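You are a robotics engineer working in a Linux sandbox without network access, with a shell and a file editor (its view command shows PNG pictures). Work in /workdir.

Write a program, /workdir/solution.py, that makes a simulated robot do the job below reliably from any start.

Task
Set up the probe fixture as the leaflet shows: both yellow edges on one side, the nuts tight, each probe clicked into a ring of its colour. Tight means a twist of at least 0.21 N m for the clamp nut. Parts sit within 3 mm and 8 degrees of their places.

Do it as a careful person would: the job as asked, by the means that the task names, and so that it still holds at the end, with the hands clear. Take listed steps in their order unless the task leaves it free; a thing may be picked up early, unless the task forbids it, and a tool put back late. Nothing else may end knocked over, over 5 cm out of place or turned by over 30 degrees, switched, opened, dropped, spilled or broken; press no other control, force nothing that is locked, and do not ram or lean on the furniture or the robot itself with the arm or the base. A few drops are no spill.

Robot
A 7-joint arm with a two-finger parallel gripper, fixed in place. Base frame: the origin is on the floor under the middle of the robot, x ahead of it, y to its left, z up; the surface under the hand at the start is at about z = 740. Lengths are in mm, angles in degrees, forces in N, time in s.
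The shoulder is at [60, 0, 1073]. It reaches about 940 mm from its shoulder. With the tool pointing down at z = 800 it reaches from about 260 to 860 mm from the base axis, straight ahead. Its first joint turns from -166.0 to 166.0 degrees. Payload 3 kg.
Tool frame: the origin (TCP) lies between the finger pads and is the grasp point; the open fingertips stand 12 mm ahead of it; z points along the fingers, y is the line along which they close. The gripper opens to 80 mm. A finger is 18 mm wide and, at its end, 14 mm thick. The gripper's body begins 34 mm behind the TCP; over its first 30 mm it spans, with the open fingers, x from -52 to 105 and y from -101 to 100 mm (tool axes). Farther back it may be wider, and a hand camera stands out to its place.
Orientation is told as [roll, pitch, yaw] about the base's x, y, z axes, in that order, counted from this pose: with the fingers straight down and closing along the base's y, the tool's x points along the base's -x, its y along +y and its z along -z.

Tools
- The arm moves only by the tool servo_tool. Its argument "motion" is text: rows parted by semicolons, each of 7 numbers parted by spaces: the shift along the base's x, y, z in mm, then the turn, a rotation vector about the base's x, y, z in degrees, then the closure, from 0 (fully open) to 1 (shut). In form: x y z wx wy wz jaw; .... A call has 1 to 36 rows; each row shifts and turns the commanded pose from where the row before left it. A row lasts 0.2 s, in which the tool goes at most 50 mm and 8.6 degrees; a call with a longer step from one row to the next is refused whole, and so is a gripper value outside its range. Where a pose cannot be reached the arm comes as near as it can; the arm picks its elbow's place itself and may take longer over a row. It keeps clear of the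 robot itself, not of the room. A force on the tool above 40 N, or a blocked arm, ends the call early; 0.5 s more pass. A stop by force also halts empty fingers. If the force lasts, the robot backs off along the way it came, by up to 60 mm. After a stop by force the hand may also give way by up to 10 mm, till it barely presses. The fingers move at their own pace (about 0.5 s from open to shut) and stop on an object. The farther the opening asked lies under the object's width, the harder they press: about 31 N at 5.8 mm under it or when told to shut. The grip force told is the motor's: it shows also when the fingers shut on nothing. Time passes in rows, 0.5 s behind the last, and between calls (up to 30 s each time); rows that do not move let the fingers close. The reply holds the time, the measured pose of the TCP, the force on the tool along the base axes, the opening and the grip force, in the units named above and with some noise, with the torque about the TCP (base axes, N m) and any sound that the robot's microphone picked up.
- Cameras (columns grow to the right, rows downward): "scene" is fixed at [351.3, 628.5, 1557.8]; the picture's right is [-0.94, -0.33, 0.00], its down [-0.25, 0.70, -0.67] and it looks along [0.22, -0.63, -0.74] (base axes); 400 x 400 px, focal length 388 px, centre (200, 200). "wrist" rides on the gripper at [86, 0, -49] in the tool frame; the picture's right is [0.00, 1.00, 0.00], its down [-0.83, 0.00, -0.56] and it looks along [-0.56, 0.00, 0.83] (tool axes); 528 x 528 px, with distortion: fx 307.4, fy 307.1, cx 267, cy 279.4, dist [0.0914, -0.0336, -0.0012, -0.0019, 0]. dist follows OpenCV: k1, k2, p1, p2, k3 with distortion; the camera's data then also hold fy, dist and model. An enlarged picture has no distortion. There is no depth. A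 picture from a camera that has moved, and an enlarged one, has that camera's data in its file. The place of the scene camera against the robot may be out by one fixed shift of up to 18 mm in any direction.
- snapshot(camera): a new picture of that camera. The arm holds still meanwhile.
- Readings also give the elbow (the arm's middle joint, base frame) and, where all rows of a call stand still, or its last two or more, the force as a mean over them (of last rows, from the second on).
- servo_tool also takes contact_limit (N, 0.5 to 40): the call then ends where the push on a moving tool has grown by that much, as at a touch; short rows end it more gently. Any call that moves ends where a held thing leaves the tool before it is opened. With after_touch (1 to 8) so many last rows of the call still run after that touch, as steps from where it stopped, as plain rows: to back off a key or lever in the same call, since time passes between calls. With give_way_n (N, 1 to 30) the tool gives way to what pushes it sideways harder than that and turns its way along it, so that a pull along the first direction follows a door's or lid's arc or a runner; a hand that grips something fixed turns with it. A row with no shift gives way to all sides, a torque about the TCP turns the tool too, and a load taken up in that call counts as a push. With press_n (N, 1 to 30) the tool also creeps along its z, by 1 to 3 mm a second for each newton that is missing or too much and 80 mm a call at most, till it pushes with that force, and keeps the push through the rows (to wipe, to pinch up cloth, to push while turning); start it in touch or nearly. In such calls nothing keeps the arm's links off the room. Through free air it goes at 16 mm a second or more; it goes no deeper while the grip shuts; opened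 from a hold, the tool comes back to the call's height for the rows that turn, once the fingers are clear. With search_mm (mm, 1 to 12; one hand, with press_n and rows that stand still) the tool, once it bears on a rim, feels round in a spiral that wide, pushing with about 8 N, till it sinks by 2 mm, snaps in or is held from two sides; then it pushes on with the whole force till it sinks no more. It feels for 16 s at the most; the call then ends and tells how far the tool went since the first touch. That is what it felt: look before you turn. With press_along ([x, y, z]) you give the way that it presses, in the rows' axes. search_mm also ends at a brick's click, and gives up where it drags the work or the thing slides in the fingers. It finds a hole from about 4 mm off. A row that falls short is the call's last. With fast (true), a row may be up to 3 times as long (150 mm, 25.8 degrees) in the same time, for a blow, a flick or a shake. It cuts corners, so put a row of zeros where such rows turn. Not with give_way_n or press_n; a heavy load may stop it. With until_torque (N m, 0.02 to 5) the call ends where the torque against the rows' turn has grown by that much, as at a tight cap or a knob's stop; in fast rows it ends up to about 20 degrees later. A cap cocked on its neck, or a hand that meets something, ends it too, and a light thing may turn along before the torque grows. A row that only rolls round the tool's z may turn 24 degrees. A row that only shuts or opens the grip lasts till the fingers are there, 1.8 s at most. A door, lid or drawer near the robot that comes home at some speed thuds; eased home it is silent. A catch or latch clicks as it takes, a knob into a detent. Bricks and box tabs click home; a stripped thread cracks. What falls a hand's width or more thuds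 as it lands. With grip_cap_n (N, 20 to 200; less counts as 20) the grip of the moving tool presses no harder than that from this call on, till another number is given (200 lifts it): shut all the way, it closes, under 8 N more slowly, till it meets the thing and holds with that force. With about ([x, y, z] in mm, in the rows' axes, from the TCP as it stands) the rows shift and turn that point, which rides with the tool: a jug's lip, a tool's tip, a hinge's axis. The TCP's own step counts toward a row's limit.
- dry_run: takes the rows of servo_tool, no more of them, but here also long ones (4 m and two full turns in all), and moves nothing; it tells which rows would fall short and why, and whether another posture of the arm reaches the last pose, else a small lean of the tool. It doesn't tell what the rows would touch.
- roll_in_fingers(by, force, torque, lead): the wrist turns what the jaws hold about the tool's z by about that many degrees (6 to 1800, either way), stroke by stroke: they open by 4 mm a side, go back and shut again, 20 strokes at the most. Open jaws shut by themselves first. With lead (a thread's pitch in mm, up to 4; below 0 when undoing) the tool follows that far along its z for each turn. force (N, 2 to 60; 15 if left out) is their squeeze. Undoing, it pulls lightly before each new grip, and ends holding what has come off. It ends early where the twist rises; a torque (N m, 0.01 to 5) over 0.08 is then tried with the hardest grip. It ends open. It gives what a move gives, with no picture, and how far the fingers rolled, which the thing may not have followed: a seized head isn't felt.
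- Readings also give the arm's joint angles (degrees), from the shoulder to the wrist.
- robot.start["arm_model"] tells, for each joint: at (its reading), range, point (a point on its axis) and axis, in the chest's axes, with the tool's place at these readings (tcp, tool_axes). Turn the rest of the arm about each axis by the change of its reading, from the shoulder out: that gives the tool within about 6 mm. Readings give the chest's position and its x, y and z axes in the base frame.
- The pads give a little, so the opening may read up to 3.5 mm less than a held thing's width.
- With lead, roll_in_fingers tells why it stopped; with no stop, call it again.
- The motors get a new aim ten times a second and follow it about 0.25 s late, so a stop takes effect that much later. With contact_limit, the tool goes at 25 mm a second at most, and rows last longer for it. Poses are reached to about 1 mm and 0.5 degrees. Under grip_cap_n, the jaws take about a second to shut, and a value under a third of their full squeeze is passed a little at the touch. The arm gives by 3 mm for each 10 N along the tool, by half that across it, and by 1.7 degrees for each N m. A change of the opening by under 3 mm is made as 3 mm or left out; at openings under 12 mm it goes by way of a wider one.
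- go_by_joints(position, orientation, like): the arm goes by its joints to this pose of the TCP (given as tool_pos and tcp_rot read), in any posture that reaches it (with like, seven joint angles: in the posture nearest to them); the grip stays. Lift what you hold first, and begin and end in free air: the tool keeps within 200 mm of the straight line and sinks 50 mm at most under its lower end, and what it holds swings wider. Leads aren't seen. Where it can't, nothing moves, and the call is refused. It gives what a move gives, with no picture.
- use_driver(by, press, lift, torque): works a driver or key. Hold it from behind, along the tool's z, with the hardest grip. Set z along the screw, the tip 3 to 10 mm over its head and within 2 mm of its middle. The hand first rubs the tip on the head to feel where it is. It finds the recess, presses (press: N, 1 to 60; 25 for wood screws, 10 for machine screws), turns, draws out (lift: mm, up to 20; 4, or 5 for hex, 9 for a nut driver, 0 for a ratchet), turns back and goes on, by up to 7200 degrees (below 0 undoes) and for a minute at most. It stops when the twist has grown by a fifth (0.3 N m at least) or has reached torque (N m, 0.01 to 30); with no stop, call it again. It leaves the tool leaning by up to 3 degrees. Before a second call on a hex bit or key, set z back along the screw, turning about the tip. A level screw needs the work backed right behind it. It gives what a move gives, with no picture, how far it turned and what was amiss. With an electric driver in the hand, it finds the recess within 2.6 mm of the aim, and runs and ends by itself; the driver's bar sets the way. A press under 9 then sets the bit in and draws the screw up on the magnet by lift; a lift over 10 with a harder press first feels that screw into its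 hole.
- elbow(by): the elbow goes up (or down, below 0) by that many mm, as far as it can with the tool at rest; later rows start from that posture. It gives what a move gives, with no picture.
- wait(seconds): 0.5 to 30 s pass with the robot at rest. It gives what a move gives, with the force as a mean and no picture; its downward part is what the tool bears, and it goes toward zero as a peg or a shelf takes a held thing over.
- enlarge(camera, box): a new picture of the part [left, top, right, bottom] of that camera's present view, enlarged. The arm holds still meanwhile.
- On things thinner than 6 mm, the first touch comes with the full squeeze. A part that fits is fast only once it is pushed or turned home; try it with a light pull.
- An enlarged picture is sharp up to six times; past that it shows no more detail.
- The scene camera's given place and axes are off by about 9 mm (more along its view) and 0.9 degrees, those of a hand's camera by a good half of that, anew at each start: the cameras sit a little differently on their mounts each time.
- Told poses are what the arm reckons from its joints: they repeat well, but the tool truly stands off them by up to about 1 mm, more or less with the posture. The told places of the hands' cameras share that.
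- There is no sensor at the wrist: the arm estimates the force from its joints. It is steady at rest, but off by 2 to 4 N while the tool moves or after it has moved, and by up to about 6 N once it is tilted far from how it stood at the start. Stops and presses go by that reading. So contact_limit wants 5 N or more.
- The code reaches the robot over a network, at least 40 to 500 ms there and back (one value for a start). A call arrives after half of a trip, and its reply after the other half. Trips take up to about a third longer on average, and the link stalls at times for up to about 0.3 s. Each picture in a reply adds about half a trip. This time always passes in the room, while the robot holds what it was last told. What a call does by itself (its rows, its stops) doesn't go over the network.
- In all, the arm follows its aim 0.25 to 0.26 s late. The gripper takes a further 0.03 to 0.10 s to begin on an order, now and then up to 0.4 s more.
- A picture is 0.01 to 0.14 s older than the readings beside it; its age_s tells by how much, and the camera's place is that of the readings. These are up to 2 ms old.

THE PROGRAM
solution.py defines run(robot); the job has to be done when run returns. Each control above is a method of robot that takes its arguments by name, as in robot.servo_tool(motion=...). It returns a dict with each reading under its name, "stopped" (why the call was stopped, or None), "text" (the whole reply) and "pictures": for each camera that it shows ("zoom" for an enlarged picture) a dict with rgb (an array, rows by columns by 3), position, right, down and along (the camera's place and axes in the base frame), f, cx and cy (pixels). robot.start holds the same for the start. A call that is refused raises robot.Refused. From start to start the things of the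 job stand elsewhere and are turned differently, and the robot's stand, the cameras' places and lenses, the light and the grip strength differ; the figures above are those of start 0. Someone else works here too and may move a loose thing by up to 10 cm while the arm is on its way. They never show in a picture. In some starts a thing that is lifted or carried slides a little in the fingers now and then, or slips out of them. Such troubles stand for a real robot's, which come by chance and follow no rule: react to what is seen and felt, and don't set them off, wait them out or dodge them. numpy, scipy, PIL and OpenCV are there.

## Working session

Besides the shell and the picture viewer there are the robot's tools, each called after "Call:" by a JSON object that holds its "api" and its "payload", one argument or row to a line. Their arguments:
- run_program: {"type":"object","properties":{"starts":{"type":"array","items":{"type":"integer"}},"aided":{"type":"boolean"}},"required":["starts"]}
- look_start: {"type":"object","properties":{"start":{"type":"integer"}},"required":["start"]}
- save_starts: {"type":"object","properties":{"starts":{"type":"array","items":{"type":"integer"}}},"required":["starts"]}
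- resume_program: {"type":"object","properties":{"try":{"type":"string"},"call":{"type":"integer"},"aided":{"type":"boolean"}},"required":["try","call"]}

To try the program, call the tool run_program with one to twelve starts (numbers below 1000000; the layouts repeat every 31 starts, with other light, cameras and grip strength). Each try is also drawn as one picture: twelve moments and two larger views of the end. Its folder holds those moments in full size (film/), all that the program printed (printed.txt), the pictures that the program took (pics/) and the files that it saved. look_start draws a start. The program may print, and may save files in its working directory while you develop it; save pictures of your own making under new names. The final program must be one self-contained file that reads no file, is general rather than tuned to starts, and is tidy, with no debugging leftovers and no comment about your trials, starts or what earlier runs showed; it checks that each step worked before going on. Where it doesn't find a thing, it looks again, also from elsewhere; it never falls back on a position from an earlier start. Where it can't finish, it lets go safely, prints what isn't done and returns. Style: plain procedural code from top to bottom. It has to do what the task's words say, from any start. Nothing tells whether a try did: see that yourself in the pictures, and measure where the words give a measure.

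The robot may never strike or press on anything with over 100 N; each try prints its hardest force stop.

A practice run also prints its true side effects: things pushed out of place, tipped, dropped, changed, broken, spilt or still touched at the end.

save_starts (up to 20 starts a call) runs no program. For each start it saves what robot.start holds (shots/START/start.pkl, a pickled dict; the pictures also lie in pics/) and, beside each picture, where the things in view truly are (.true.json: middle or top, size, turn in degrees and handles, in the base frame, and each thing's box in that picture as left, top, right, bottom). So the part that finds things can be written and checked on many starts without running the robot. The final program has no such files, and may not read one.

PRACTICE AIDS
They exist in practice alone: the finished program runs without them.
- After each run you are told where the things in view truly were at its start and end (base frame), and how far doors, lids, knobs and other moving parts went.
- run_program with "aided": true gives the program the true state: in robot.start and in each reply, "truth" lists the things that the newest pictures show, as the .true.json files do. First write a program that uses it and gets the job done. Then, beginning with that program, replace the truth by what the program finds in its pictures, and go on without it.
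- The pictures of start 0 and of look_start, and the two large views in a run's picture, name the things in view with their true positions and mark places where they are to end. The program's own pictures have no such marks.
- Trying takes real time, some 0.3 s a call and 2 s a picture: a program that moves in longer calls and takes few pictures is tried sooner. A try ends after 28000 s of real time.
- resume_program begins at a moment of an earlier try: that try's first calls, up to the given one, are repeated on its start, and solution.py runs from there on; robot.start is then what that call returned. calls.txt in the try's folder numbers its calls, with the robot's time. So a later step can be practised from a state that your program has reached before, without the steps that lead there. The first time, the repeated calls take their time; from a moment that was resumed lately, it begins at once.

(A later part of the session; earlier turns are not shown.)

Call:
{"api": "resume_program", "payload": {
  "try": "034_start6",
  "call": 257,
  "aided": true
}}

```text
start 6: the program ran to its end; ended at 1314 s after 78 calls; force stops 0; side effects: none; picture: runs/046_start6/film.png
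truly, at the start (base frame, mm): nest jaw middle [568.0, 290.0, 758.0], turned -60.0 degrees; spacer tube middle [665.0, 320.0, 783.0], turned 90.0 degrees; nest jaw middle [511.0, 200.0, 756.0], turned 176.0 degrees; spacer tube middle [672.0, 234.0, 783.0], turned 126.0 degrees; master unit middle [670.0, 130.0, 777.0], turned -104.0 degrees; probe plate middle [755.0, 235.0, 765.0], turned -90.0 degrees; clamp nut middle [800.0, -243.0, 748.0], turned 92.0 degrees; clamp nut middle [689.0, -325.0, 756.0], turned 64.0 degrees; brown probe middle [565.0, -406.0, 754.0], turned 102.0 degrees; black probe middle [621.0, -316.0, 754.0], turned 17.0 degrees; grey probe middle [602.0, -425.0, 754.0], turned 127.0 degrees; brown probe middle [617.0, -353.0, 754.0], turned 119.0 degrees; black probe middle [695.0, -461.0, 754.0], turned 48.0 degrees; grey probe middle [676.0, -419.0, 754.0], turned 5.0 degrees; red probe middle [609.0, -475.0, 754.0], turned 55.0 degrees; blue probe middle [555.0, -477.0, 754.0], turned 78.0 degrees
truly, at the end (base frame, mm): nest jaw middle [618.0, -120.0, 764.0], turned -89.0 degrees; spacer tube middle [618.0, -158.0, 789.0], turned 174.0 degrees; nest jaw middle [617.0, -25.0, 764.0], turned 91.0 degrees; spacer tube middle [616.0, 14.0, 789.0], turned -68.0 degrees; master unit middle [617.0, -72.0, 783.0], turned -89.0 degrees; probe plate middle [617.0, -73.0, 829.0], turned -90.0 degrees; clamp nut middle [800.0, -243.0, 748.0], turned 92.0 degrees; clamp nut middle [616.0, 14.0, 842.0], turned -175.0 degrees; brown probe middle [565.0, -406.0, 754.0], turned 102.0 degrees; black probe middle [621.0, -316.0, 754.0], turned 17.0 degrees; grey probe middle [602.0, -425.0, 754.0], turned 127.0 degrees; brown probe middle [617.0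, -353.0, 754.0], turned 119.0 degrees; black probe middle [695.0, -461.0, 754.0], turned 48.0 degrees; grey probe middle [676.0, -419.0, 754.0], turned 5.0 degrees; red probe middle [609.0, -475.0, 754.0], turned 55.0 degrees; blue probe middle [555.0, -477.0, 754.0], turned 78.0 degrees
25 ['-80.0/101.0(3)!', '-80.0/269.0(4)!', '-80.0/64.0(3)!', '-80.0/319.0(4)!', '-80.0/283.0(5)!', '-80.0/64.0(3)!'] [619.6, 14.0, 852.4] the twist at the wrist rose to the torque asked for
40 ['-80.0/280.0(4)!', '-80.0/239.0(4)!', '-80.0/381.0(7)!', '-80.0/304.0(8)!', '-80.0/64.0(3)!', '-80.0/357.0(6)!'] [619.9, 13.8, 851.7] the twist at the wrist rose to the torque asked for
15 ['-80.0/101.0(3)!', '-80.0/176.0(5)!', '-80.0/500.0(6)', '-80.0/335.0(4)!', '-80.0/205.0(3)!', '-80.0/94.0(4)!'] [618.2, 15.2, 852.6] the twist at the wrist rose to the torque asked for
['strokes: 2', 'stopped: the twist at the wrist rose to the torque asked for'] 39.4
['fingers rolled: 12.0', 'strokes: 1'] 39.8
['fingers rolled: 12.0', 'strokes: 1'] 42.5
```

```bash
cd /workdir && cat > solution.py <<'E'
import numpy as np
def run(robot):
    p0=np.array(robot.start['tool_pos']); p0[2]=852.5; r=robot.start
    def home(r):
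        d=p0-r['tool_pos']
        return robot.servo_tool(motion=f'{d[0]:.2f} {d[1]:.2f} {d[2]:.2f} 0 0 0 0.47')
    def brief(r): return r['text'].split('rolled: ')[1].replace('\nstrokes: ','(').split('\n')[0]+')'+(r['stopped'] or '').replace('it turns too hard, or the strokes slip, at about','!')+(' HEARD' if 'heard' in r['text'] else '')
    for back in (0,0,100,130,160,190,700,700,700):
        u=''
        if back: home(r); r=robot.roll_in_fingers(by=-back, force=60, torque=3, lead=-1.25); u=brief(r)
        home(r); r=robot.roll_in_fingers(by=900, force=15, lead=1.25)
        print(u,'/',brief(r),r['tool_pos'])
E
```

```text
(no output)
```

Call:
{"api": "resume_program", "payload": {
  "try": "034_start6",
  "call": 257,
  "aided": true
}}

```text
start 6: the program ran to its end; ended at 1179 s after 32 calls; force stops 0; side effects: none; picture: runs/047_start6/film.png
truly, at the start (base frame, mm): nest jaw middle [568.0, 290.0, 758.0], turned -60.0 degrees; spacer tube middle [665.0, 320.0, 783.0], turned 90.0 degrees; nest jaw middle [511.0, 200.0, 756.0], turned 176.0 degrees; spacer tube middle [672.0, 234.0, 783.0], turned 126.0 degrees; master unit middle [670.0, 130.0, 777.0], turned -104.0 degrees; probe plate middle [755.0, 235.0, 765.0], turned -90.0 degrees; clamp nut middle [800.0, -243.0, 748.0], turned 92.0 degrees; clamp nut middle [689.0, -325.0, 756.0], turned 64.0 degrees; brown probe middle [565.0, -406.0, 754.0], turned 102.0 degrees; black probe middle [621.0, -316.0, 754.0], turned 17.0 degrees; grey probe middle [602.0, -425.0, 754.0], turned 127.0 degrees; brown probe middle [617.0, -353.0, 754.0], turned 119.0 degrees; black probe middle [695.0, -461.0, 754.0], turned 48.0 degrees; grey probe middle [676.0, -419.0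, 754.0], turned 5.0 degrees; red probe middle [609.0, -475.0, 754.0], turned 55.0 degrees; blue probe middle [555.0, -477.0, 754.0], turned 78.0 degrees
truly, at the end (base frame, mm): nest jaw middle [619.0, -121.0, 764.0], turned -89.0 degrees; spacer tube middle [620.0, -159.0, 789.0], turned 174.0 degrees; nest jaw middle [619.0, -25.0, 764.0], turned 91.0 degrees; master unit middle [619.0, -73.0, 783.0], turned -90.0 degrees; probe plate middle [619.0, -74.0, 829.0], turned -90.0 degrees; clamp nut middle [800.0, -243.0, 748.0], turned 92.0 degrees; clamp nut middle [618.0, 13.0, 842.0], turned -173.0 degrees; brown probe middle [565.0, -406.0, 754.0], turned 102.0 degrees; black probe middle [621.0, -316.0, 754.0], turned 17.0 degrees; grey probe middle [602.0, -425.0, 754.0], turned 127.0 degrees; brown probe middle [617.0, -353.0, 754.0], turned 119.0 degrees; black probe middle [695.0, -461.0, 754.0], turned 48.0 degrees; grey probe middle [676.0, -419.0, 754.0], turned 5.0 degrees; red probe middle [609.0, -475.0, 754.0], turned 55.0 degrees; blue probe middle [555.0, -477.0, 754.0], turned 78.0 degrees; fixture base middle [619.0, -73.0, 794.0], turned -89.0 degrees
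 / 16.0(3)! 0.43 N m [620.1, 12.2, 852.1]
 / 58.0(4)! 0.53 N m [620.3, 12.1, 852.1]
-100.0(2) / 122.0(4)! 0.48 N m [620.0, 11.8, 852.6]
-130.0(2) / 166.0(4)! 0.52 N m [619.8, 12.1, 852.0]
-160.0(2) / 190.0(4)! 0.53 N m [619.7, 12.5, 852.4]
-190.0(3) / 239.0(5)! 0.61 N m [619.4, 12.4, 852.3]
-700.0(5) / 726.0(7)! 0.50 N m [619.0, 12.9, 850.2]
-700.0(6) / 731.0(7)! 0.62 N m [618.9, 12.8, 849.0]
-700.0(5) / 727.0(7)! 0.58 N m [619.4, 12.5, 851.1]
```

Call:
{"api": "resume_program", "payload": {
  "try": "034_start8",
  "call": 261,
  "aided": true
}}

```text
start 8: the program ran to its end; ended at 1248 s after 32 calls; force stops 0; side effects: none; picture: runs/048_start8/film.png
truly, at the start (base frame, mm): nest jaw middle [491.0, 258.0, 750.0], turned -172.0 degrees; spacer tube middle [523.0, 395.0, 783.0], turned -135.0 degrees; nest jaw middle [591.0, 318.0, 758.0], turned -1.0 degrees; spacer tube middle [671.0, 329.0, 783.0], turned -134.0 degrees; master unit middle [624.0, 175.0, 777.0], turned 100.0 degrees; probe plate middle [755.0, 285.0, 765.0], turned -90.0 degrees; clamp nut middle [790.0, -322.0, 756.0], turned 128.0 degrees; clamp nut middle [675.0, -250.0, 756.0], turned 54.0 degrees; brown probe middle [582.0, -290.0, 754.0], turned 11.0 degrees; black probe middle [497.0, -219.0, 746.0], turned -135.0 degrees; grey probe middle [611.0, -311.0, 754.0], turned 77.0 degrees; brown probe middle [549.0, -378.0, 754.0], turned -8.0 degrees; black probe middle [676.0, -355.0, 754.0], turned -11.0 degrees; grey probe middle [553.0, -413.0, 754.0], turned -43.0 degrees; red probe middle [660.0, -405.0, 754.0], turned 77.0 degrees; blue probe middle [666.0, -292.0, 754.0], turned 45.0 degrees
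truly, at the end (base frame, mm): nest jaw middle [619.0, -71.0, 764.0], turned -89.0 degrees; spacer tube middle [620.0, -109.0, 789.0], turned 114.0 degrees; nest jaw middle [618.0, 24.0, 764.0], turned 91.0 degrees; spacer tube middle [617.0, 62.0, 789.0], turned -178.0 degrees; master unit middle [619.0, -23.0, 783.0], turned -89.0 degrees; probe plate middle [618.0, -23.0, 829.0], turned -89.0 degrees; clamp nut middle [617.0, 62.0, 842.0], turned -137.0 degrees; clamp nut middle [675.0, -250.0, 756.0], turned 54.0 degrees; brown probe middle [582.0, -290.0, 754.0], turned 11.0 degrees; black probe middle [497.0, -219.0, 746.0], turned -135.0 degrees; grey probe middle [611.0, -311.0, 754.0], turned 77.0 degrees; brown probe middle [549.0, -378.0, 754.0], turned -8.0 degrees; black probe middle [676.0, -355.0, 754.0], turned -11.0 degrees; grey probe middle [553.0, -413.0, 754.0], turned -43.0 degrees; red probe middle [660.0, -405.0, 754.0], turned 77.0 degrees; blue probe middle [666.0, -292.0, 754.0], turned 45.0 degrees
 / 9.0(4)! 0.47 N m [619.5, 61.3, 852.0]
 / 73.0(4)! 0.82 N m [619.9, 61.2, 852.3]
-100.0(2) / 141.0(5)! 0.82 N m [619.1, 60.6, 852.7]
-130.0(3) / 168.0(5)! 0.82 N m [618.3, 61.7, 852.5]
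-160.0(2) / 198.0(5)! 0.55 N m [618.7, 62.0, 852.7]
-190.0(2) / 226.0(5)! 0.60 N m [618.2, 62.1, 851.7]
-700.0(5) / 750.0(8)! 0.82 N m [618.0, 62.2, 850.8]
-700.0(5) / 696.0(8)! 0.42 N m [618.0, 62.1, 852.4]
-700.0(6) / 739.0(8)! 0.72 N m [617.0, 62.6, 851.3]
```

```bash
cd /workdir && ls && wc -l src/*.py && cat src/70_job.py
```

```text
b1.txt
dev
l0.png
l1.png
l2.png
m.png
m1.png
m2.png
mj-69.png
mj111.png
mn-65.png
mn115.png
mp.png
mq-133.png
mq47.png
mu.png
pics
runs
shots
solution.py
src
start0
   12 src/00_head.py
  166 src/10_geom.py
   55 src/20_parts.py
  148 src/30_arm.py
  190 src/40_camera.py
  177 src/50_detect.py
  162 src/55_room.py
  352 src/60_look.py
  258 src/65_plan.py
  428 src/70_job.py
 1948 total


# ---------------------------------------------------------------- picking and placing

# How far above its seat a thing first meets what guides it there.
ENTRY = {"jaw": DOWEL_TOP - DECK, "unit": 20, "tube": POST_TOP - DECK, "plate": POST_TOP - PLATE_FOOT,
         "nut": POST_TOP - PLATE_TOP}
THREAD, PITCH, TWIST = 7.0, 1.25, 0.35
SOCKET_DEPTH, CLICK_FORCE = 10.0, 24.0
TRIES = 8


def close_view(points):
    return take(np.vstack([points + 8, points - 8]))


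def settle(goal):
    for _ in range(3):
        miss = goal[:3, 3] - hand()[:3, 3]
        if np.hypot(*miss[:2]) < 0.4 and is_at(goal, 1.5, 0.5):
            break
        move(shifted(goal, -0.1 * unit(miss)), step=3, swing=1)


def lower(goal, step=3.0):
    """Goes to a pose below, stopping at a touch; tells how far above it the hand has stopped."""
    move(goal, step=step, contact_limit=8)
    return hand()[2, 3] - goal[2, 3]


def rise(by):
    move(shifted(hand(), Z * by), step=15)


def holds():
    return S.held is not None and -4.5 < S.reading["gripper_width"] - S.held_width < 2.5


def pick(thing, plan):
    S.opening = min(plan.width + 2 * PLAY + np.clip(plan.spare - 1, 2 * TIGHT, 8), FULL_OPENING)
    back = standoff(plan.hand, S.opening)
    travel(shifted(plan.hand, back))
    view = close_view(carry(plan.source, skin(thing.kind)))
    pose, score = max((fit(thing.kind, plan.source, [view], [3, 3, 0.2, 0.3, 0.3, 4], [2.5, 1.5, 1, 0.7],
                           models_but(thing), roam) for roam in (0, 6)), key=lambda item: item[1])
    S.failed_poses.append(plan.hand)
    if score < 0.45:
        raise Trouble(f"the {thing.kind} is no longer where it was")
    goal = pose @ inverse(plan.source) @ plan.hand
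    if thing.kind in ROUND and abs(pose[2, 2]) > 0.9:
        goal = shifted(plan.hand, carry(pose, MIDDLES[thing.kind]) - carry(plan.source, MIDDLES[thing.kind]))
    goal[2, 3] += np.clip(CLEARANCE - headroom(carry(goal, corners(finger_solids(S.opening)))), 0, 1.5)
    thing.pose = pose
    settle(shifted(goal, back))
    if lower(goal) > 2.0:
        move(shifted(goal, back), step=15)
        survey(*search_plan(middle_of(thing))[0])
        raise Trouble(f"the fingers met something beside the {thing.kind}")
    miss = carry(inverse(hand()), goal[:3, 3]) * [1, 0, 1]
    S.held, S.held_width, S.grip = thing, plan.width, shifted(inverse(plan.hand) @ plan.source, miss)
    set_fingers(0)
    if holds():
        rise(30)
    if not holds():
        raise Trouble(f"the fingers did not keep the {thing.kind}")
    S.failed_poses.pop()


def measure_grip(view):
    """Measures how the thing sits between the fingers; tells if that has worked."""
    kind, at = S.held.kind, hand_in(view)
    ways = np.kron(np.eye(2), at[:3, :3]) @ np.diag([2, 0.15, 2, 0.6, 4, 0.3])
    best = (0.0, 0.0, None)
    for slide, swing, roam in [(0, 0, 0), (3.5, 0, 0), *product((0, 7, 14), (0, 8, -8, 18, -18, 30, -30), [8])]:
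        guess = shifted(at, -Z * slide) @ frame(axes=turn(Y * swing)) @ S.grip
        guess = shifted(guess, at[:3, 1] * at[2, 1] * slide)
        pose, score = fit(kind, guess, [view], ways, [2, 1.2, 0.8, 0.5], roam=roam)
        doubt = np.linalg.norm(turn_between(at @ S.grip, pose)) / 400 + slide / 400
        best = max(best, (score - doubt, score, pose), key=lambda item: item[0])
        if best[0] > 0.9:
            break
    if best[1] > 0.5:
        S.grip = inverse(at) @ best[2]
    return best[1] > 0.5 and holds()


def let_go():
    thing, S.held = S.held, None
    if thing:
        thing.pose = hand() @ S.grip
        width = max(S.reading["gripper_width"], S.held_width)
        spare = gap(finger_solids(width, PLAY), hand(), surroundings(thing), 9)
        set_fingers(width + 2 * PLAY + np.clip(spare - 1, 0, 6))
    move(shifted(hand(), standoff(hand(), S.opening)), step=15)


def put_down(goal):
    travel(shifted(goal, Z * 20) @ inverse(S.grip))
    measure_grip(close_view(carry(hand() @ S.grip, skin(S.held.kind))))
    at = goal @ inverse(S.grip)
    at[2, 3] += max(CLEARANCE - headroom(carry(at, corners(finger_solids(S.held_width)))), 0)
    lower(at)
    let_go()


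def find_again(thing):
    """Seeks a thing that has got away, and makes it the next of its kind to be dealt with."""
    forget(thing)
    locate(thing.kind, thing.colour, middle_of(thing), stock(thing.kind, thing.colour)).merit = URGENT


def carry_over(thing, plan):
    pick(thing, plan)
    put_down(plan.goal)
    if not examine(thing):
        find_again(thing)
        raise Trouble(f"the {thing.kind} does not lie as it was put down")


def make_room(thing):
    """Clears away a neighbour that keeps the hand from a thing; tells if there was one."""
    for other in blockers(thing):
        if not examine(other):
            return True
        plan = best_move(other, other.pose, ways_aside(other))
        if np.isfinite(plan.cost):
            carry_over(other, plan)
            return True
    return False


def shove(thing):
    """Sweeps a thing that no grasp reaches into the open; tells if there was a way to."""
    cost, at, shift = way_to_shove(thing)
    if np.isinf(cost):
        return False
    S.opening, S.failed_poses = 0, S.failed_poses + [at]
    travel(shifted(at, standoff(at, 0)))
    lower(at)
    move(shifted(hand(), shift), step=4, contact_limit=14)
    let_go()
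    find_again(thing)
    return True


def fetch(thing, goals):
    """Gets a thing into the hand in a grasp that suits one of the goals, and gives that goal."""
    good_enough, spares = 3.2, stock(thing.kind, thing.colour, SURE, [thing] + S.shunned)
    for _ in range(6):
        if sum(np.linalg.norm(failed[:3, 3] - middle_of(thing)) < 40 for failed in S.failed_poses) > 3:
            S.failed_poses = []
            break
        plan = best_move(thing, thing.pose, goals, to_mount=True)
        detour = by_way_of_table(thing, goals) if plan.cost > good_enough else plan
        if detour.cost < plan.cost:
            carry_over(thing, detour)
            good_enough = 6
        elif np.isfinite(plan.cost):
            pick(thing, plan)
            return plan.goal
        elif spares or not make_room(thing):
            break
    if spares or not shove(thing):
        S.shunned.append(thing)
    raise Trouble(f"the hand cannot get at the {thing.kind}")


def fixture_top():
    return next((thing for thing in S.things if thing.kind == "plate" and not thing.loose), S.base)


def follow_fixture(roam):
    """Looks where the fixture stands now, as the work may push it a little, and notes that for all its parts."""
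    top = fixture_top()
    view = take(carry(top.pose, 1.1 * corners(MODELS[top.kind][:1])))
    seen, score = fit(top.kind, top.pose, [view], [3, 3, 0.3, 0, 0, 1.5], [2.5, 2, 1.5, 1], models_but(top), roam)
    if score > 0.55:
        change = shifted(seen, Z * (top.pose[2, 3] - seen[2, 3])) @ inverse(top.pose)
        for thing in S.things:
            if thing is S.base or thing.kind in MIDDLES and not thing.loose:
                thing.pose = change @ thing.pose


def line_up(goal, entry):
    """Looks at the held thing just over what guides it to its goal; gives the hand's pose for the goal."""
    def unseen(pose):
        eye = carry(pose @ inverse(S.grip), MOUNT[:3, 3])
        return covered(models_but(thing), eye, carry(pose, skin(thing.kind)) - 3 * Z).mean() + pose[2, 3] / 400

    thing, top, grip_before = S.held, fixture_top(), S.grip
    travel(min((shifted(goal, Z * (entry + above)) for above in (14, 30, 45)), key=unseen) @ inverse(S.grip))
    view = close_view(np.vstack([carry(hand() @ S.grip, skin(thing.kind)), around(goal[:3, 3] + Z * entry, 25)]))
    if not measure_grip(view):
        raise Trouble(f"the {thing.kind} has slipped")
    cost, _ = hand_cost(shifted(goal, 3 * Z) @ inverse(S.grip), S.held_width, surroundings(thing), TIGHT)
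    if np.isinf(cost) and np.linalg.norm(turn_between(grip_before, S.grip)) > 10:
        raise Trouble(f"the {thing.kind} has swung round in the fingers")
    thing.pose = hand() @ S.grip
    seen, score = fit(top.kind, top.pose, [view], [0.6, 0.6, 0.5, 0, 0, 0.2], [2, 1.5, 1, 0.7], models_but(top))
    return (seen @ inverse(top.pose) @ goal if score > 0.45 else goal) @ inverse(S.grip)


def sink(at, entry):
    """Lowers the held thing towards a pose for as long as it yields; tells if it has got there."""
    over = shifted(at, Z * (entry + 3))
    move(raised(hand(), over[2, 3]), over, step=5, swing=2)
    settle(over)
    left, before = entry + 3, np.inf
    while 1.5 < left < before - 1:
        entered = left < entry - 4
        before, stage = left, -2 if entered else entry - 6
        left = stage + lower(shifted(at, Z * stage), step=3.5 if entered else 1.5)
        if entered and left > max(before - 1, 2):
            stay(2, press_n=8, search_mm=2, press_along=[0, 0, -1])
            left = hand()[2, 3] - at[2, 3]
    return left < max(2, entry / 8) and holds()


def insert(goal, entry):
    """Lowers the held thing to its goal, trying beside it where it bears on a rim; gives the hand's pose there."""
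    for reach in (0, 1.5, 2.7):
        at = line_up(goal, entry)
        for aside in [0 * X] + [turn(Z * yaw) @ X * reach for yaw in range(0, 360, 60) if reach]:
            if holds() and sink(shifted(at, aside), entry):
                return frame((*hand()[:2, 3], at[2, 3]), at[:3, :3])
        move(raised(hand(), at[2, 3] + entry + 14), step=8)
    S.failed_poses.append(at)
    raise Trouble(f"the {S.held.kind} does not go in")


def as_it_lies(thing, seat):
    return min(either_way(thing.kind, seat), key=lambda pose: np.linalg.norm(turn_between(thing.pose, pose)))


def lies_at(thing, seat, above=2.3):
    """Whether a thing is known to be in its seat, or no higher over it than told."""
    seat = as_it_lies(thing, seat)
    off = middle_of(thing) - carry(seat, MIDDLES[thing.kind])
    askew = max(angle(thing.pose[:3, k], seat[:3, k]) for k in ([2] if thing.kind in ROUND else [0, 2]))
    return np.hypot(*off[:2]) < 4 and -5 < off[2] < above and askew < 6


def confirm(thing, place):
    """Looks whether a thing sits at its place on the base; if not, it is the next to be dealt with again."""
    size = np.linalg.norm(skin(thing.kind) - MIDDLES[thing.kind], axis=1).max()
    view = look(middle_of(thing), size + 15, 170 + size, 32, subject=thing)
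    follow_fixture(5)
    seat = as_it_lies(thing, S.base.pose @ place)
    terms = [view], [0.6, 0.6, 3, 2, 2, 1], [3, 2, 1.2, 0.8], models_but(thing)
    fits = [fit(thing.kind, shifted(seat, Z * up), *terms) for up in (0, 4, 8, 12)]
    pose, score = max(fits, key=lambda item: item[1])
    rivals = [twin for twin in twins(thing.kind, pose) if not sunken(thing.kind, twin)]
    thing.pose = max([pose] + rivals, key=lambda each: judged(thing.kind, each, *terms)[0])
    if score < 0.5 or not lies_at(thing, seat):
        thing.merit = URGENT
        raise Trouble(f"the {thing.kind} does not sit in its place")
    thing.pose, thing.loose, thing.merit = seat, False, 1.0
    S.things = [other for other in S.things if not (other.loose and all_mounted(other.kind))]


def mount(kind, place):
    thing, seat = locate(kind, None), S.base.pose @ place
    if not lies_at(thing, seat):
        insert(fetch(thing, [(0, pose) for pose in either_way(kind, seat)]), ENTRY[kind])
        let_go()
    confirm(thing, place)


def hover(place, yaws, opening):
    """Brings the fingers plumb over a place, at the easiest of some yaws; gives their pose at the place."""
    scene = surroundings(*[thing for thing in S.things if thing.loose])
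    poses = [frame(place, attitude(bearing(S.base.pose[:3, 0]) + yaw)) for yaw in yaws]
    at = min(poses, key=lambda pose: hand_cost(shifted(pose, Z * 3), opening, scene)[0])
    S.opening = opening
    travel(shifted(at, Z * 30))
    settle(shifted(at, Z * 30))
    return at


def run_down(nut, seat):
    """Turns a nut down its post till the twist has been felt to rise twice; tells if it has."""
    place, stops = np.array([*nut.pose[:2, 3], seat[2, 3] + 18.5]), []
    if lower(hover(place, range(0, 360, 30), 42)) > 3:
        return False
    for _ in range(9):
        settle(frame(place, attitude(yaw_and_lean(hand(), 0)[0])))
        reply = keep(S.robot.roll_in_fingers(by=900, force=15, torque=TWIST, lead=PITCH))
        S.opening = reply["gripper_width"]
        stops += ["twist" in reply["stopped"]] if reply["stopped"] else []
        if len(stops) == 2 or not all(stops):
            return all(stops)
    return False


def screw_on(place):
    nut, seat = locate("nut", None), S.base.pose @ place
    if not lies_at(nut, seat, THREAD + 3):
        goal = fetch(nut, [(0, pose) for pose in either_way("nut", seat)])
        insert(shifted(goal, Z * THREAD), ENTRY["nut"] - THREAD)
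        let_go()
    nut.merit = URGENT
    tight = run_down(nut, seat)
    rise(40)
    if not tight:
        raise Trouble("the nut does not get tight")
    nut.pose = seat
    confirm(nut, place)


def snaps(at, force=CLICK_FORCE):
    """Pushes firmly down to a pose; tells if something was heard to snap home."""
    return "snap" in move(shifted(at, -Z * 9), step=2, contact_limit=force)["text"]


def press_home(seat):
    at = hover(carry(seat, (0, 0, PROBE_LENGTH + 12)), (90, -90), 0)
    if lower(shifted(at, Z * SOCKET_DEPTH)) < 4 and not snaps(at):
        snaps(at, CLICK_FORCE + 6)
    rise(35)


def plug(colour, place):
    probe, seat, home = locate("probe", colour), S.base.pose @ place, False
    if not lies_at(probe, seat, SOCKET_DEPTH + 4):
        goal = fetch(probe, [(up / 8, shifted(pose, Z * up))
                             for pose in either_way("probe", seat) for up in (0, 4, 7, SOCKET_DEPTH)])
        up = goal[2, 3] - seat[2, 3]
        at = insert(shifted(goal, Z * (SOCKET_DEPTH - up)), PIN_LENGTH - SOCKET_DEPTH)
        at = shifted(at, Z * (up - SOCKET_DEPTH))
        home = up < 1 and snaps(at)
        lower(at)
        let_go()
    if not home:
        press_home(seat)
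    probe.pose = seat
    confirm(probe, place)


def set_down():
    """Puts down on the table whatever is still between the fingers, and opens them."""
    if not S.held:
        return
    rise(30)
    if S.opening == 0 and S.reading["gripper_width"] > 1:
        put_down(way_to_unload())
    else:
        let_go()


def recover():
    """Frees the hand, finds what it held, and looks whether the fixture has been pushed."""
    thing = S.held
    if thing:
        set_down()
        find_again(thing)
    if S.things:
        look(carry(fixture_top().pose, Z * 10), 110, 290, 16)
        follow_fixture(20)


def attempt(step, *arguments):
    """Takes a step, and takes it anew after a mishap."""
    S.shunned, S.failed_poses = [], []
    for tries in range(TRIES):
        try:
            if tries:
                recover()
            return step(*arguments)
        except (Trouble, S.robot.Refused) as mishap:
            reason = str(mishap)
    raise Trouble(reason)


def begin(robot):
    start = robot.start
    S.robot, S.reading, S.reading_offset, S.opening = robot, start, np.zeros(6), FULL_OPENING
    S.lens, S.mount_error, S.told_ahead = start["pictures"]["wrist"], np.eye(4), 0.0
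    S.shoulder = np.add(start["arm_model"]["point"][1], start["chest position"])
    S.table, S.signatures, S.things, S.held, S.duds, S.lights = 740.0, {}, [], None, [], []


def get_bearings():
    S.things, S.mount_error = [], np.eye(4)
    S.base, overview = find_base()
    find_leaflet([overview] + calibrate(S.base, overview))
    take_stock()


def build(todo):
    """Takes the leaflet's steps in their order, striking each from the list."""
    attempt(get_bearings)
    for side in SIDES:
        attempt(mount, "jaw", flat_frame(side * DOWEL_X, 0, DECK, 90 + 90 * side))
    todo.pop(0)
    attempt(mount, "unit", frame(Z * DECK))
    todo.pop(0)
    for side in SIDES:
        attempt(mount, "tube", frame((side * POST_X, 0, DECK)))
    todo.pop(0)
    attempt(mount, "plate", frame(Z * PLATE_FOOT))
    todo.pop(0)
    for side in SIDES:
        attempt(screw_on, frame((side * POST_X, 0, PLATE_TOP)))
    todo.pop(0)
    for colour, x, y in RINGS:
        attempt(plug, colour, frame((x, y, PLATE_TOP - PIN_LENGTH)))
        todo.pop(0)


def withdraw():
    """Sets down whatever is still held, and takes the hand well clear."""
    try:
        set_down()
    except (Trouble, S.robot.Refused):
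        if holds():
            lower(shifted(hand(), Z * (S.table - hand()[2, 3])))
        let_go()
    move(raised(hand(), S.table + 260))


def run(robot):
    todo = ["jaws", "unit", "tubes", "plate", "nuts"] + [f"{colour} probe" for colour, _, _ in RINGS]
    begin(robot)
    try:
        build(todo)
    except Trouble as trouble:
        print(f"Not done: {', '.join(todo)}; {trouble}.")
    withdraw()
```

```bash
cd /workdir && ls runs | tail -20; cat solution.py | tail -50; for d in runs/048*; do echo $d; tail -20 $d/printed.txt; done
```

```text
040_start6
041_start6
042_start6
043_start6
044_start8
045_start310
045_start312
045_start313
045_start314
045_start315
045_start322
045_start324
045_start327
045_start328
045_start329
045_start331
045_start333
046_start6
047_start6
048_start8
import numpy as np
def run(robot):
    p0=np.array(robot.start['tool_pos']); p0[2]=852.5; r=robot.start
    def home(r):
        d=p0-r['tool_pos']
        return robot.servo_tool(motion=f'{d[0]:.2f} {d[1]:.2f} {d[2]:.2f} 0 0 0 0.47')
    def brief(r): return r['text'].split('rolled: ')[1].replace('\nstrokes: ','(').split('\n')[0]+')'+(r['stopped'] or '').replace('it turns too hard, or the strokes slip, at about','!')+(' HEARD' if 'heard' in r['text'] else '')
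    for back in (0,0,100,130,160,190,700,700,700):
        u=''
        if back: home(r); r=robot.roll_in_fingers(by=-back, force=60, torque=3, lead=-1.25); u=brief(r)
        home(r); r=robot.roll_in_fingers(by=900, force=15, lead=1.25)
        print(u,'/',brief(r),r['tool_pos'])
runs/048_start8
 / 9.0(4)! 0.47 N m [619.5, 61.3, 852.0]
 / 73.0(4)! 0.82 N m [619.9, 61.2, 852.3]
-100.0(2) / 141.0(5)! 0.82 N m [619.1, 60.6, 852.7]
-130.0(3) / 168.0(5)! 0.82 N m [618.3, 61.7, 852.5]
-160.0(2) / 198.0(5)! 0.55 N m [618.7, 62.0, 852.7]
-190.0(2) / 226.0(5)! 0.60 N m [618.2, 62.1, 851.7]
-700.0(5) / 750.0(8)! 0.82 N m [618.0, 62.2, 850.8]
-700.0(5) / 696.0(8)! 0.42 N m [618.0, 62.1, 852.4]
-700.0(6) / 739.0(8)! 0.72 N m [617.0, 62.6, 851.3]
```

```bash
cd /workdir && cat src/00_head.py src/20_parts.py src/30_arm.py; cat dev/log.py
```

```text
"""Sets up the probe fixture as its leaflet shows."""

from collections import Counter, namedtuple
from functools import lru_cache
from itertools import product
from types import SimpleNamespace

import cv2
import numpy as np
from scipy.spatial.distance import cdist
from scipy.spatial.transform import Rotation


# ---------------------------------------------------------------- the things of the job
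# Each has its origin in the middle of its foot and its z upward, as it stands in the fixture.
# The base's x runs from left to right and its yellow edge is at -y.

SIDES = (-1, 1)
POST_X, POST_TOP, DOWEL_X, DOWEL_TOP, DECK = 86.0, 110.0, 54.5, 26.0, 14.0
PLATE_FOOT, PLATE_TOP, PIN_LENGTH, PROBE_LENGTH, BOARD_TOP = 84.0, 94.0, 19.0, 45.0, 8.0
RINGS = [("grey", -33, 18), ("black", -33, 0), ("brown", -33, -18),
         ("grey", 33, 18), ("black", 33, 0), ("brown", 33, -18),
         ("blue", 0, 14), ("red", 0, -14)]
SOCKETS = list(product((-84, -28, 28, 84), (-86, -24)))
BOARD = [block("board", (-119.5, 119.5), (-139.5, 139.5), (0, BOARD_TOP)),
         block("label", (-60, 60), (-135, -124), (7.98, 8.02))]

MODELS = {
    "base": [block("steel", (-104.4, 104.4), (-54, 54), (0, DECK)),
             block("yellow", (-60, 60), (-55.25, -47.9), (2.4, DECK + 0.5)),
             block("label", (-55.1, 55.1), (42.1, 52.4), (DECK + 0.1, DECK + 0.14))]
    + [rod("post", 3.9, (DECK, POST_TOP - 2), s * POST_X) for s in SIDES]
    + [rod("dowel", 2.4, (DECK, DOWEL_TOP - 0.5), s * DOWEL_X, t * 22) for s in SIDES for t in SIDES],
    "board": BOARD,
    "nest board": BOARD
    + [block("white", (x - 5, x + 5), (60, 136), (8, 20)) for x in (-60, 60)]
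    + [rod("white", 3.5, (8, 22), x, 5) for x in (-87, -31)],
    "probe board": BOARD
    + [rod("white", 8, (8, 28), x, y) for x, y in SOCKETS]
    + [disc("hole", 2.4, 28, x, y) for x, y in SOCKETS],
    "leaflet": [block("paper", (-210, 210), (0, 300), (-0.04, 0)),
                block("steel", (60.5, 191), (11, 79.5), (0, 0.04)),
                block("tan", (63, 188.5), (27.5, 63), (0.1, 0.14)),
                block(None, (-212, 212), (-3, 302), (-200, -0.2))],
    "jaw": [block("white", (-10, 10), (-37, 37), (0, 20))]
    + [block("white", (10, 23.7), (s * 28.7, s * 36.9), (0.7, 19.2)) for s in SIDES]
    + [disc("hole", 3.5, z, 0, s * 22) for s in SIDES for z in (0, 20)],
    "unit": [block("black", (-43.3, 43.3), (-27.1, 27.1), (0, 36.8)),
             block("grey", (-43.1, 43.1), (-27.5, 27.5), (36.8, 57.4))]
    + [block("tag", (-32, 32), (s * 27.6, s * 27.7), (40, 55)) for s in SIDES]
    + [disc("brass", 4.6, 59, x, y) for _, x, y in RINGS],
    "tube": [rod("metal", 9, (0, 70)), disc("hole", 4.5, 0), disc("hole", 4.5, 70)],
    "plate": [block("tan", (-100, 100), (-28, 28), (0, 10))]
    + [disc("hole", 4.45, 10, s * POST_X) for s in SIDES]
    + [disc(colour, 8.35, 10, x, y) for colour, x, y in RINGS]
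    + [disc("core", 3.85, 10.01, x, y) for _, x, y in RINGS],
    "nut": [rod("brass", 14, (6, 17)), rod("brass", 8.4, (0, 6)),
            disc("hole", 4.3, 0), disc("hole", 4.3, 17)],
    "probe": [rod("body", 6, (PIN_LENGTH, 42.2)), disc("body", 6, 42.2), rod("body", 5, (42.2, PROBE_LENGTH)),
              disc("brass", 2.5, PROBE_LENGTH), rod("brass", 2, (2.3, PIN_LENGTH)), rod("brass", 0.9, (0.2, 2.3))],
    "pads": [block("pad", xs, np.multiply(s, ys), zs) for s in SIDES for xs, ys, zs in (
        ((9, 9), (49.4, 49.4), (-4, 10)), ((9, 9), (42, 47.5), (9.9, 9.9)), ((-9, -9), (41, 46), (-5.5, -5.5)),
        ((-7, 7), (48, 48), (-5.5, -5.5)), ((-9, -9), (40, 40), (-5, 0)))],
}
MIDDLES = {"jaw": (3, 0, 10), "unit": (0, 0, 29), "tube": (0, 0, 35), "plate": (0, 0, 5),
           "nut": (0, 0, 10), "probe": (0, 0, 29)}
ROUND = ("tube", "nut", "probe")

# ---------------------------------------------------------------- the arm

UPPER_ARM, FOREARM, FOREARM_BEND, WRIST_OFFSET, HAND_LENGTH = 326.6, 392.8, 12.1, 88.0, 207.0
WRIST_RADIUS, WRIST_BULGE, FULL_OPENING = 58.0, 75.0, 80.0
HAND_BODY = [block(None, (-24, 24), (-102, 102), (-55, -34)),
             block(None, (-33, 33), (-102, 102), (-160, -55)),
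             block(None, (-53, -30), (-18, 18), (-87, -45)),
             block(None, (30, 78), (-8, 8), (-103, -70)),
             block(None, (76, 104), (-15, 15), (-89, -52)),
             block(None, (104, 116), (-15, 15), (-82, -60)),
             rod(None, 50, (-255, -105))]

S = SimpleNamespace()


class Trouble(Exception):
    """A step did not go as it should."""


def keep(reply):
    if "tool_pos" in reply:
        S.reading = reply
    return reply


def told_hand():
    axes = Rotation.from_euler("xyz", S.reading["tcp_rot"], degrees=True).as_matrix() @ DOWN
    return frame(S.reading["tool_pos"], axes)


def hand():
    """The tool's pose in the frame in which the hand camera measures."""
    return nudged(told_hand(), S.reading_offset)


def outward(place):
    return bearing(place - S.shoulder)


def distance_out(place):
    return np.hypot(*(place - S.shoulder)[:2])


def attitude(yaw, lean=(0, 0, 0)):
    return turn(lean) @ turn(Z * yaw) @ DOWN


def yaw_and_lean(T, twist):
    """Splits a pose's axes; the yaw is counted so that the last joint stands near twist."""
    lean = unit(np.cross(-Z, T[:3, 2])) * angle(-Z, T[:3, 2])
    yaw = bearing((turn(-lean) @ T[:3, :3] @ DOWN)[:, 0])
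    return yaw + 360 * round((outward(T[:3, 3]) + twist - yaw) / 360), lean


def posture(T):
    """The easiest way for the arm to hold a pose: its strain (inf if there is none) and the last joint's twist."""
    x, y, z = T[:3, :3].T
    twist = np.tile(np.arange(-106.0, 197.0, 3.0), 2)
    branch = np.repeat([-1, 1], len(twist) // 2)
    crank = np.outer(np.cos(np.radians(twist)), x) + np.outer(np.sin(np.radians(twist)), y)
    wrist = T[:3, 3] - HAND_LENGTH * z + WRIST_OFFSET * crank
    span = np.linalg.norm(wrist - S.shoulder, axis=1)
    line = unit(wrist - S.shoulder)
    below = unit(line * line[:, 2:] - Z)
    aside = np.cross(line, below)
    hinge = np.cross(z, crank)
    bend = np.arccos(np.clip((span ** 2 + FOREARM ** 2 - UPPER_ARM ** 2) / (2 * span * FOREARM), -1, 1))
    bend += np.radians(FOREARM_BEND)
    a, b, c = (np.sum(v * hinge, 1) for v in (below, aside, line))
    ratio = -c / np.tan(bend) / (np.hypot(a, b) + 1e-9)
    swing = np.arctan2(b, a) + branch * np.arccos(np.clip(ratio, -1, 1))
    swing = (swing + np.pi) % (2 * np.pi) - np.pi
    across = below * np.cos(swing)[:, None] + aside * np.sin(swing)[:, None]
    forearm = line * np.cos(bend)[:, None] + across * np.sin(bend)[:, None]
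    flex = np.degrees(np.arctan2(-np.sum(forearm * crank, 1), forearm @ z))
    roll = np.degrees(np.arccos(np.clip(np.sum(np.cross(line, across) * hinge, 1), -1, 1)))
    strain = (np.abs(swing) + np.maximum(span - 690, 0) / 20 + np.maximum(5 - flex, 0) / 25
              + np.maximum(roll - 90, 0) / 60 + np.maximum(np.abs(twist - 45) - 130, 0) / 40
              + np.maximum(330 - np.linalg.norm((wrist - S.shoulder)[:, :2], axis=1), 0) / 150)
    able = ((np.abs(ratio) <= 1) & (span < 714) & (span > 240) & (flex > -22) & (flex < 160)
            & (roll < 140) & (np.abs(swing) < 1.1))
    strain = np.where(able, strain, np.inf)
    best = strain.argmin()
    return strain[best], twist[best]


def skirting(start, goal, count):
    """Places on the straight line between two poses, but not too near the robot."""
    places = np.linspace(start[:3, 3], goal[:3, 3], count + 1)
    radial = (places - S.shoulder) * [1, 1, 0]
    out = np.linalg.norm(radial, axis=1, keepdims=True)
    return places + unit(radial) * np.maximum(min(out[0, 0], out[-1, 0], 400) - out, 0)


def way(poses, step=40.0, swing=8.0):
    """Poses, a row apart, that lead from the hand's pose through the given ones, with a rest at each."""
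    at = hand()
    yaw, lean = yaw_and_lean(at, -S.reading["joint angles"][6])
    path = [at]
    for goal in poses:
        if np.allclose(goal, at):
            continue
        path += path[-1:] if len(path) > 1 else []
        strain, twist = posture(goal)
        if not np.isfinite(strain) or np.linalg.norm(turn_between(at, goal)) < 20:
            twist = yaw - outward(at[:3, 3])
        goal_yaw, goal_lean = yaw_and_lean(goal, twist)
        turning = abs(goal_yaw - yaw) + np.linalg.norm(goal_lean - lean)
        length = 50 * np.linalg.norm(np.diff(skirting(at, goal, 50), axis=0), axis=1).max()
        count = int(max(length / step, turning / swing)) + 1
        for place, k in zip(skirting(at, goal, count)[1:], np.arange(1, count + 1) / count):
            path.append(frame(place, attitude(yaw + k * (goal_yaw - yaw), lean + k * (goal_lean - lean))))
        at, yaw, lean = goal, goal_yaw, goal_lean
    return path if len(path) > 1 else path * 2


def rows(path):
    closure = 1 - S.opening / FULL_OPENING
    steps = [[*(b[:3, 3] - a[:3, 3]), *turn_between(a, b), closure] for a, b in zip(path, path[1:])]
    return ";".join(" ".join(f"{value:.4f}" for value in step) for step in steps)


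def follow(path, **options):
    for first in range(0, len(path) - 1, 36):
        reply = keep(S.robot.servo_tool(motion=rows(path[first:first + 37]), **options))
        if reply["stopped"]:
            break
    return reply


def move(*poses, step=40.0, swing=8.0, **options):
    return follow(way(poses, step, swing), **options)


def stay(count=1, **options):
    return follow([np.eye(4)] * (count + 1), **options)


def set_fingers(opening):
    S.opening = float(np.clip(opening, 0, FULL_OPENING))
    stay()
    return S.reading["gripper_width"]


def finger_solids(opening, play=0.0):
    return [block(None, (-half, half), (s * opening / 2, s * (opening / 2 + play + thick)), zs)
            for s in SIDES for half, thick, zs in ((9, 15, (-7, 12)), (10, 21, (-15, -7)), (11, 28, (-34, -15)))]
import pickle,time,sys,traceback
from PIL import Image
np.set_printoptions(suppress=True,precision=2,linewidth=200)
LOG=open('log.txt','w') if __name__!='offline' else sys.stdout
DV=SimpleNamespace(n=0,views=[],truth={},t0=time.time())
def L(*a):
    print(f'[{DV.n}]',*a,file=LOG); LOG.flush()
def loc(T):
    b=getattr(S,'base',None)
    Q=inverse(b.pose)@T if b else T
    return f'{Q[:3,3].round(1)} z{Q[:3,2].round(3)} yaw{bearing(Q[:3,0]):.1f}'
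class Spy:
    def __init__(s,r): s.r=r; s.start=r.start; s.Refused=r.Refused
    def __getattr__(s,name):
        f=getattr(s.r,name)
        def call(**k):
            r=f(**k); DV.n+=1
            o={a:b for a,b in k.items() if a!='motion'}
            if name=='go_by_joints': L('   joints',k['like'],r['joint angles'],r['stopped'])
            elif name=='enlarge': DV.raw=r['pictures']['zoom']['rgb']
            elif name=='dry_run':
                if 'short' in r['text']: L('   dry',r['text'][:300])
            elif o or r.get('stopped') or 'sound' in r['text'] or 'hear' in r['text']:
                std=('t:','tool_pos','tcp_rot','contact_force','ft_torque','gripper_width','finger_force','joint angles','elbow','chest','joints allow')
                extra=' | '.join(l for l in r['text'].split('\n') if l and not l.startswith(std))
                L('  ',name,o,'z',r['tool_pos'][2],'F',r['contact_force'],'w',r['gripper_width'],extra[:400])
            return r
        return call
def wrap(name,after):
    f=globals()[name]
    def g(*a,**k):
        try: r=f(*a,**k)
        except (Trouble,S.robot.Refused) as e:
            if not getattr(e,'told',0): L('TROUBLE in',name,e,'hand',loc(hand()),S.reading['joint angles']); e.told=1
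            raise
        after(r,*a,**k); return r
    globals()[name]=g
def _take(v,*a,**k):
    v.raw=DV.raw; v.n=DV.n; DV.views=DV.views[-2:]+[v]
    pickle.dump({**vars(v),'image':cv2.imencode('.png',v.raw)[1],'raw':None},open(f'v{v.n:04d}.pkl','wb'))
wrap('take',_take)
def overlay(v,items,name):
    im=cv2.resize(v.raw,None,fx=1.5,fy=1.5,interpolation=cv2.INTER_CUBIC); eye=camera(v)[:3,3]
    for kind,pose in items:
        p,_=visible_edges(MODELS[kind],carry(inverse(pose),eye),.6 if kind in MIDDLES else 2)
        for q in np.round((project(v,carry(pose,p))+.5)*1.5-.5).astype(int):
            if 0<=q[0]<792 and 0<=q[1]<792: im[q[1],q[0]]=(0,255,0)
    Image.fromarray(im).save(f'o{v.n:03d}_{name}.jpg',quality=90)
def allthings(): return [(t.kind,t.pose) for t in S.things if t.kind!='leaflet']
def _fit(r,kind,pose,views,*a,**k):
    who=sys._getframe(2).f_code.co_name
    if who=='<listcomp>' and sys._getframe(3).f_code.co_name=='confirm': who='confirm'
    if who in('judged','guess_mounts','fit_base_and_camera','calibrate','find_base','find_board','<listcomp>') or who=='measure_grip' and r[1]<.3: return
    if who=='examine': L(' board',(r[0][:3,3]-pose[:3,3]).round(1),round(r[1],2)); return
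    if who=='line_up': L(' guide',kind,(r[0][:3,3]-pose[:3,3]).round(2),round(r[1],2)); overlay(views[0],[(kind,r[0]),(S.held.kind,S.held.pose)],'insert'); return
    if who=='<genexpr>': who='confirm'
    m=MIDDLES.get(kind,(0,0,0)); d=carry(r[0],m)-carry(pose,m); w=turn_between(pose,r[0])
    if who=='measure_grip': R=hand()[:3,:3]; d=d@R; w=w@R
    L(' fit',who,kind,round(r[1],2),'d',d.round(2),'w',w.round(1)); overlay(views[0],[(kind,r[0])],who)
wrap('fit',_fit)
wrap('calibrate',lambda r,b,o:L('calibrate',b.pose[:3,3].round(1),round(bearing(b.pose[:3,0]),2),S.mount_error[:3,3].round(1)))
wrap('find_leaflet',lambda r,v:L('leaflet',loc(S.things[-1].pose)))
def _survey(r,*a,**k):
    L('survey',carry(inverse(S.base.pose),a[0]).round(),*a[1:],' '.join(f'{t.colour or t.kind}:{100*t.merit:.0f}' for t in S.things if t.loose)); overlay(DV.views[-1],allthings(),'survey')
wrap('survey',_survey)
def _ex(r,t):
    L('examine',t.kind,t.colour,r,round(t.merit,2),loc(t.pose))
    for v in DV.views[-2:]: overlay(v,allthings()+[(t.kind,t.pose)],'examine')
wrap('examine',_ex)
_pick=pick
def pick(thing,plan):
    L('pick',thing.kind,'cost',round(plan.cost,2),'w',plan.width,'spare',round(plan.spare,1),'hand',loc(plan.hand),'-> ',loc(plan.goal@inverse(plan.source)@plan.hand))
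    return _pick(thing,plan)
wrap('pick',lambda r,*a:L(' picked w',S.reading['gripper_width'],'F',S.reading['contact_force'],S.reading['finger_force']))
wrap('settle',lambda r,g:L(' settle',(hand()[:3,3]-g[:3,3]).round(2),turn_between(g,hand()).round(2)))
wrap('sink',lambda r,a,e:L(' sink',r,'left',round(hand()[2,3]-a[2,3],1),'off',(hand()[:2,3]-a[:2,3]).round(2)))
wrap('insert',lambda r,g,*a:L(' inserted, left',round((hand()@S.grip)[2,3]-g[2,3],2)))
wrap('confirm',lambda r,t,s:L(' confirmed',t.kind,loc(t.pose),'cpu',round(time.process_time()),'real',round(time.time()-DV.t0),'t',S.reading['t']))
for n in ('travel','fetch','mount','locate','line_up','put_down','look','screw_on','plug','set_down','get_bearings','recover','hover'): wrap(n,lambda *a,**k:None)
def dump(name='state.pkl'):
    pickle.dump({k:v for k,v in vars(S).items() if k not in('robot','signatures')},open(name,'wb'))
_attempt=attempt
def attempt(step,*a):
    r=_attempt(step,*a); dump(f's{DV.n:04d}.pkl'); L('== done',a[0] if a and isinstance(a[0],str) else 'nut' if a else 'bearings'); return r
def resume(robot,path):
    import os
    vars(S).update(pickle.load(open(path,'rb'))); S.robot=Spy(robot); S.signatures={}; S.reading=robot.start; S.opening=globals().get('OPENING',S.opening)
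    DV.n=int(os.path.basename(path)[1:5])

_run=run
def run(robot):
    try: _run(Spy(robot)); L('END')
    except Exception: L(traceback.format_exc()); print(traceback.format_exc()[-600:])
    dump('end.pkl'); import resource; L('memory',resource.getrusage(resource.RUSAGE_SELF).ru_maxrss//1000)
```

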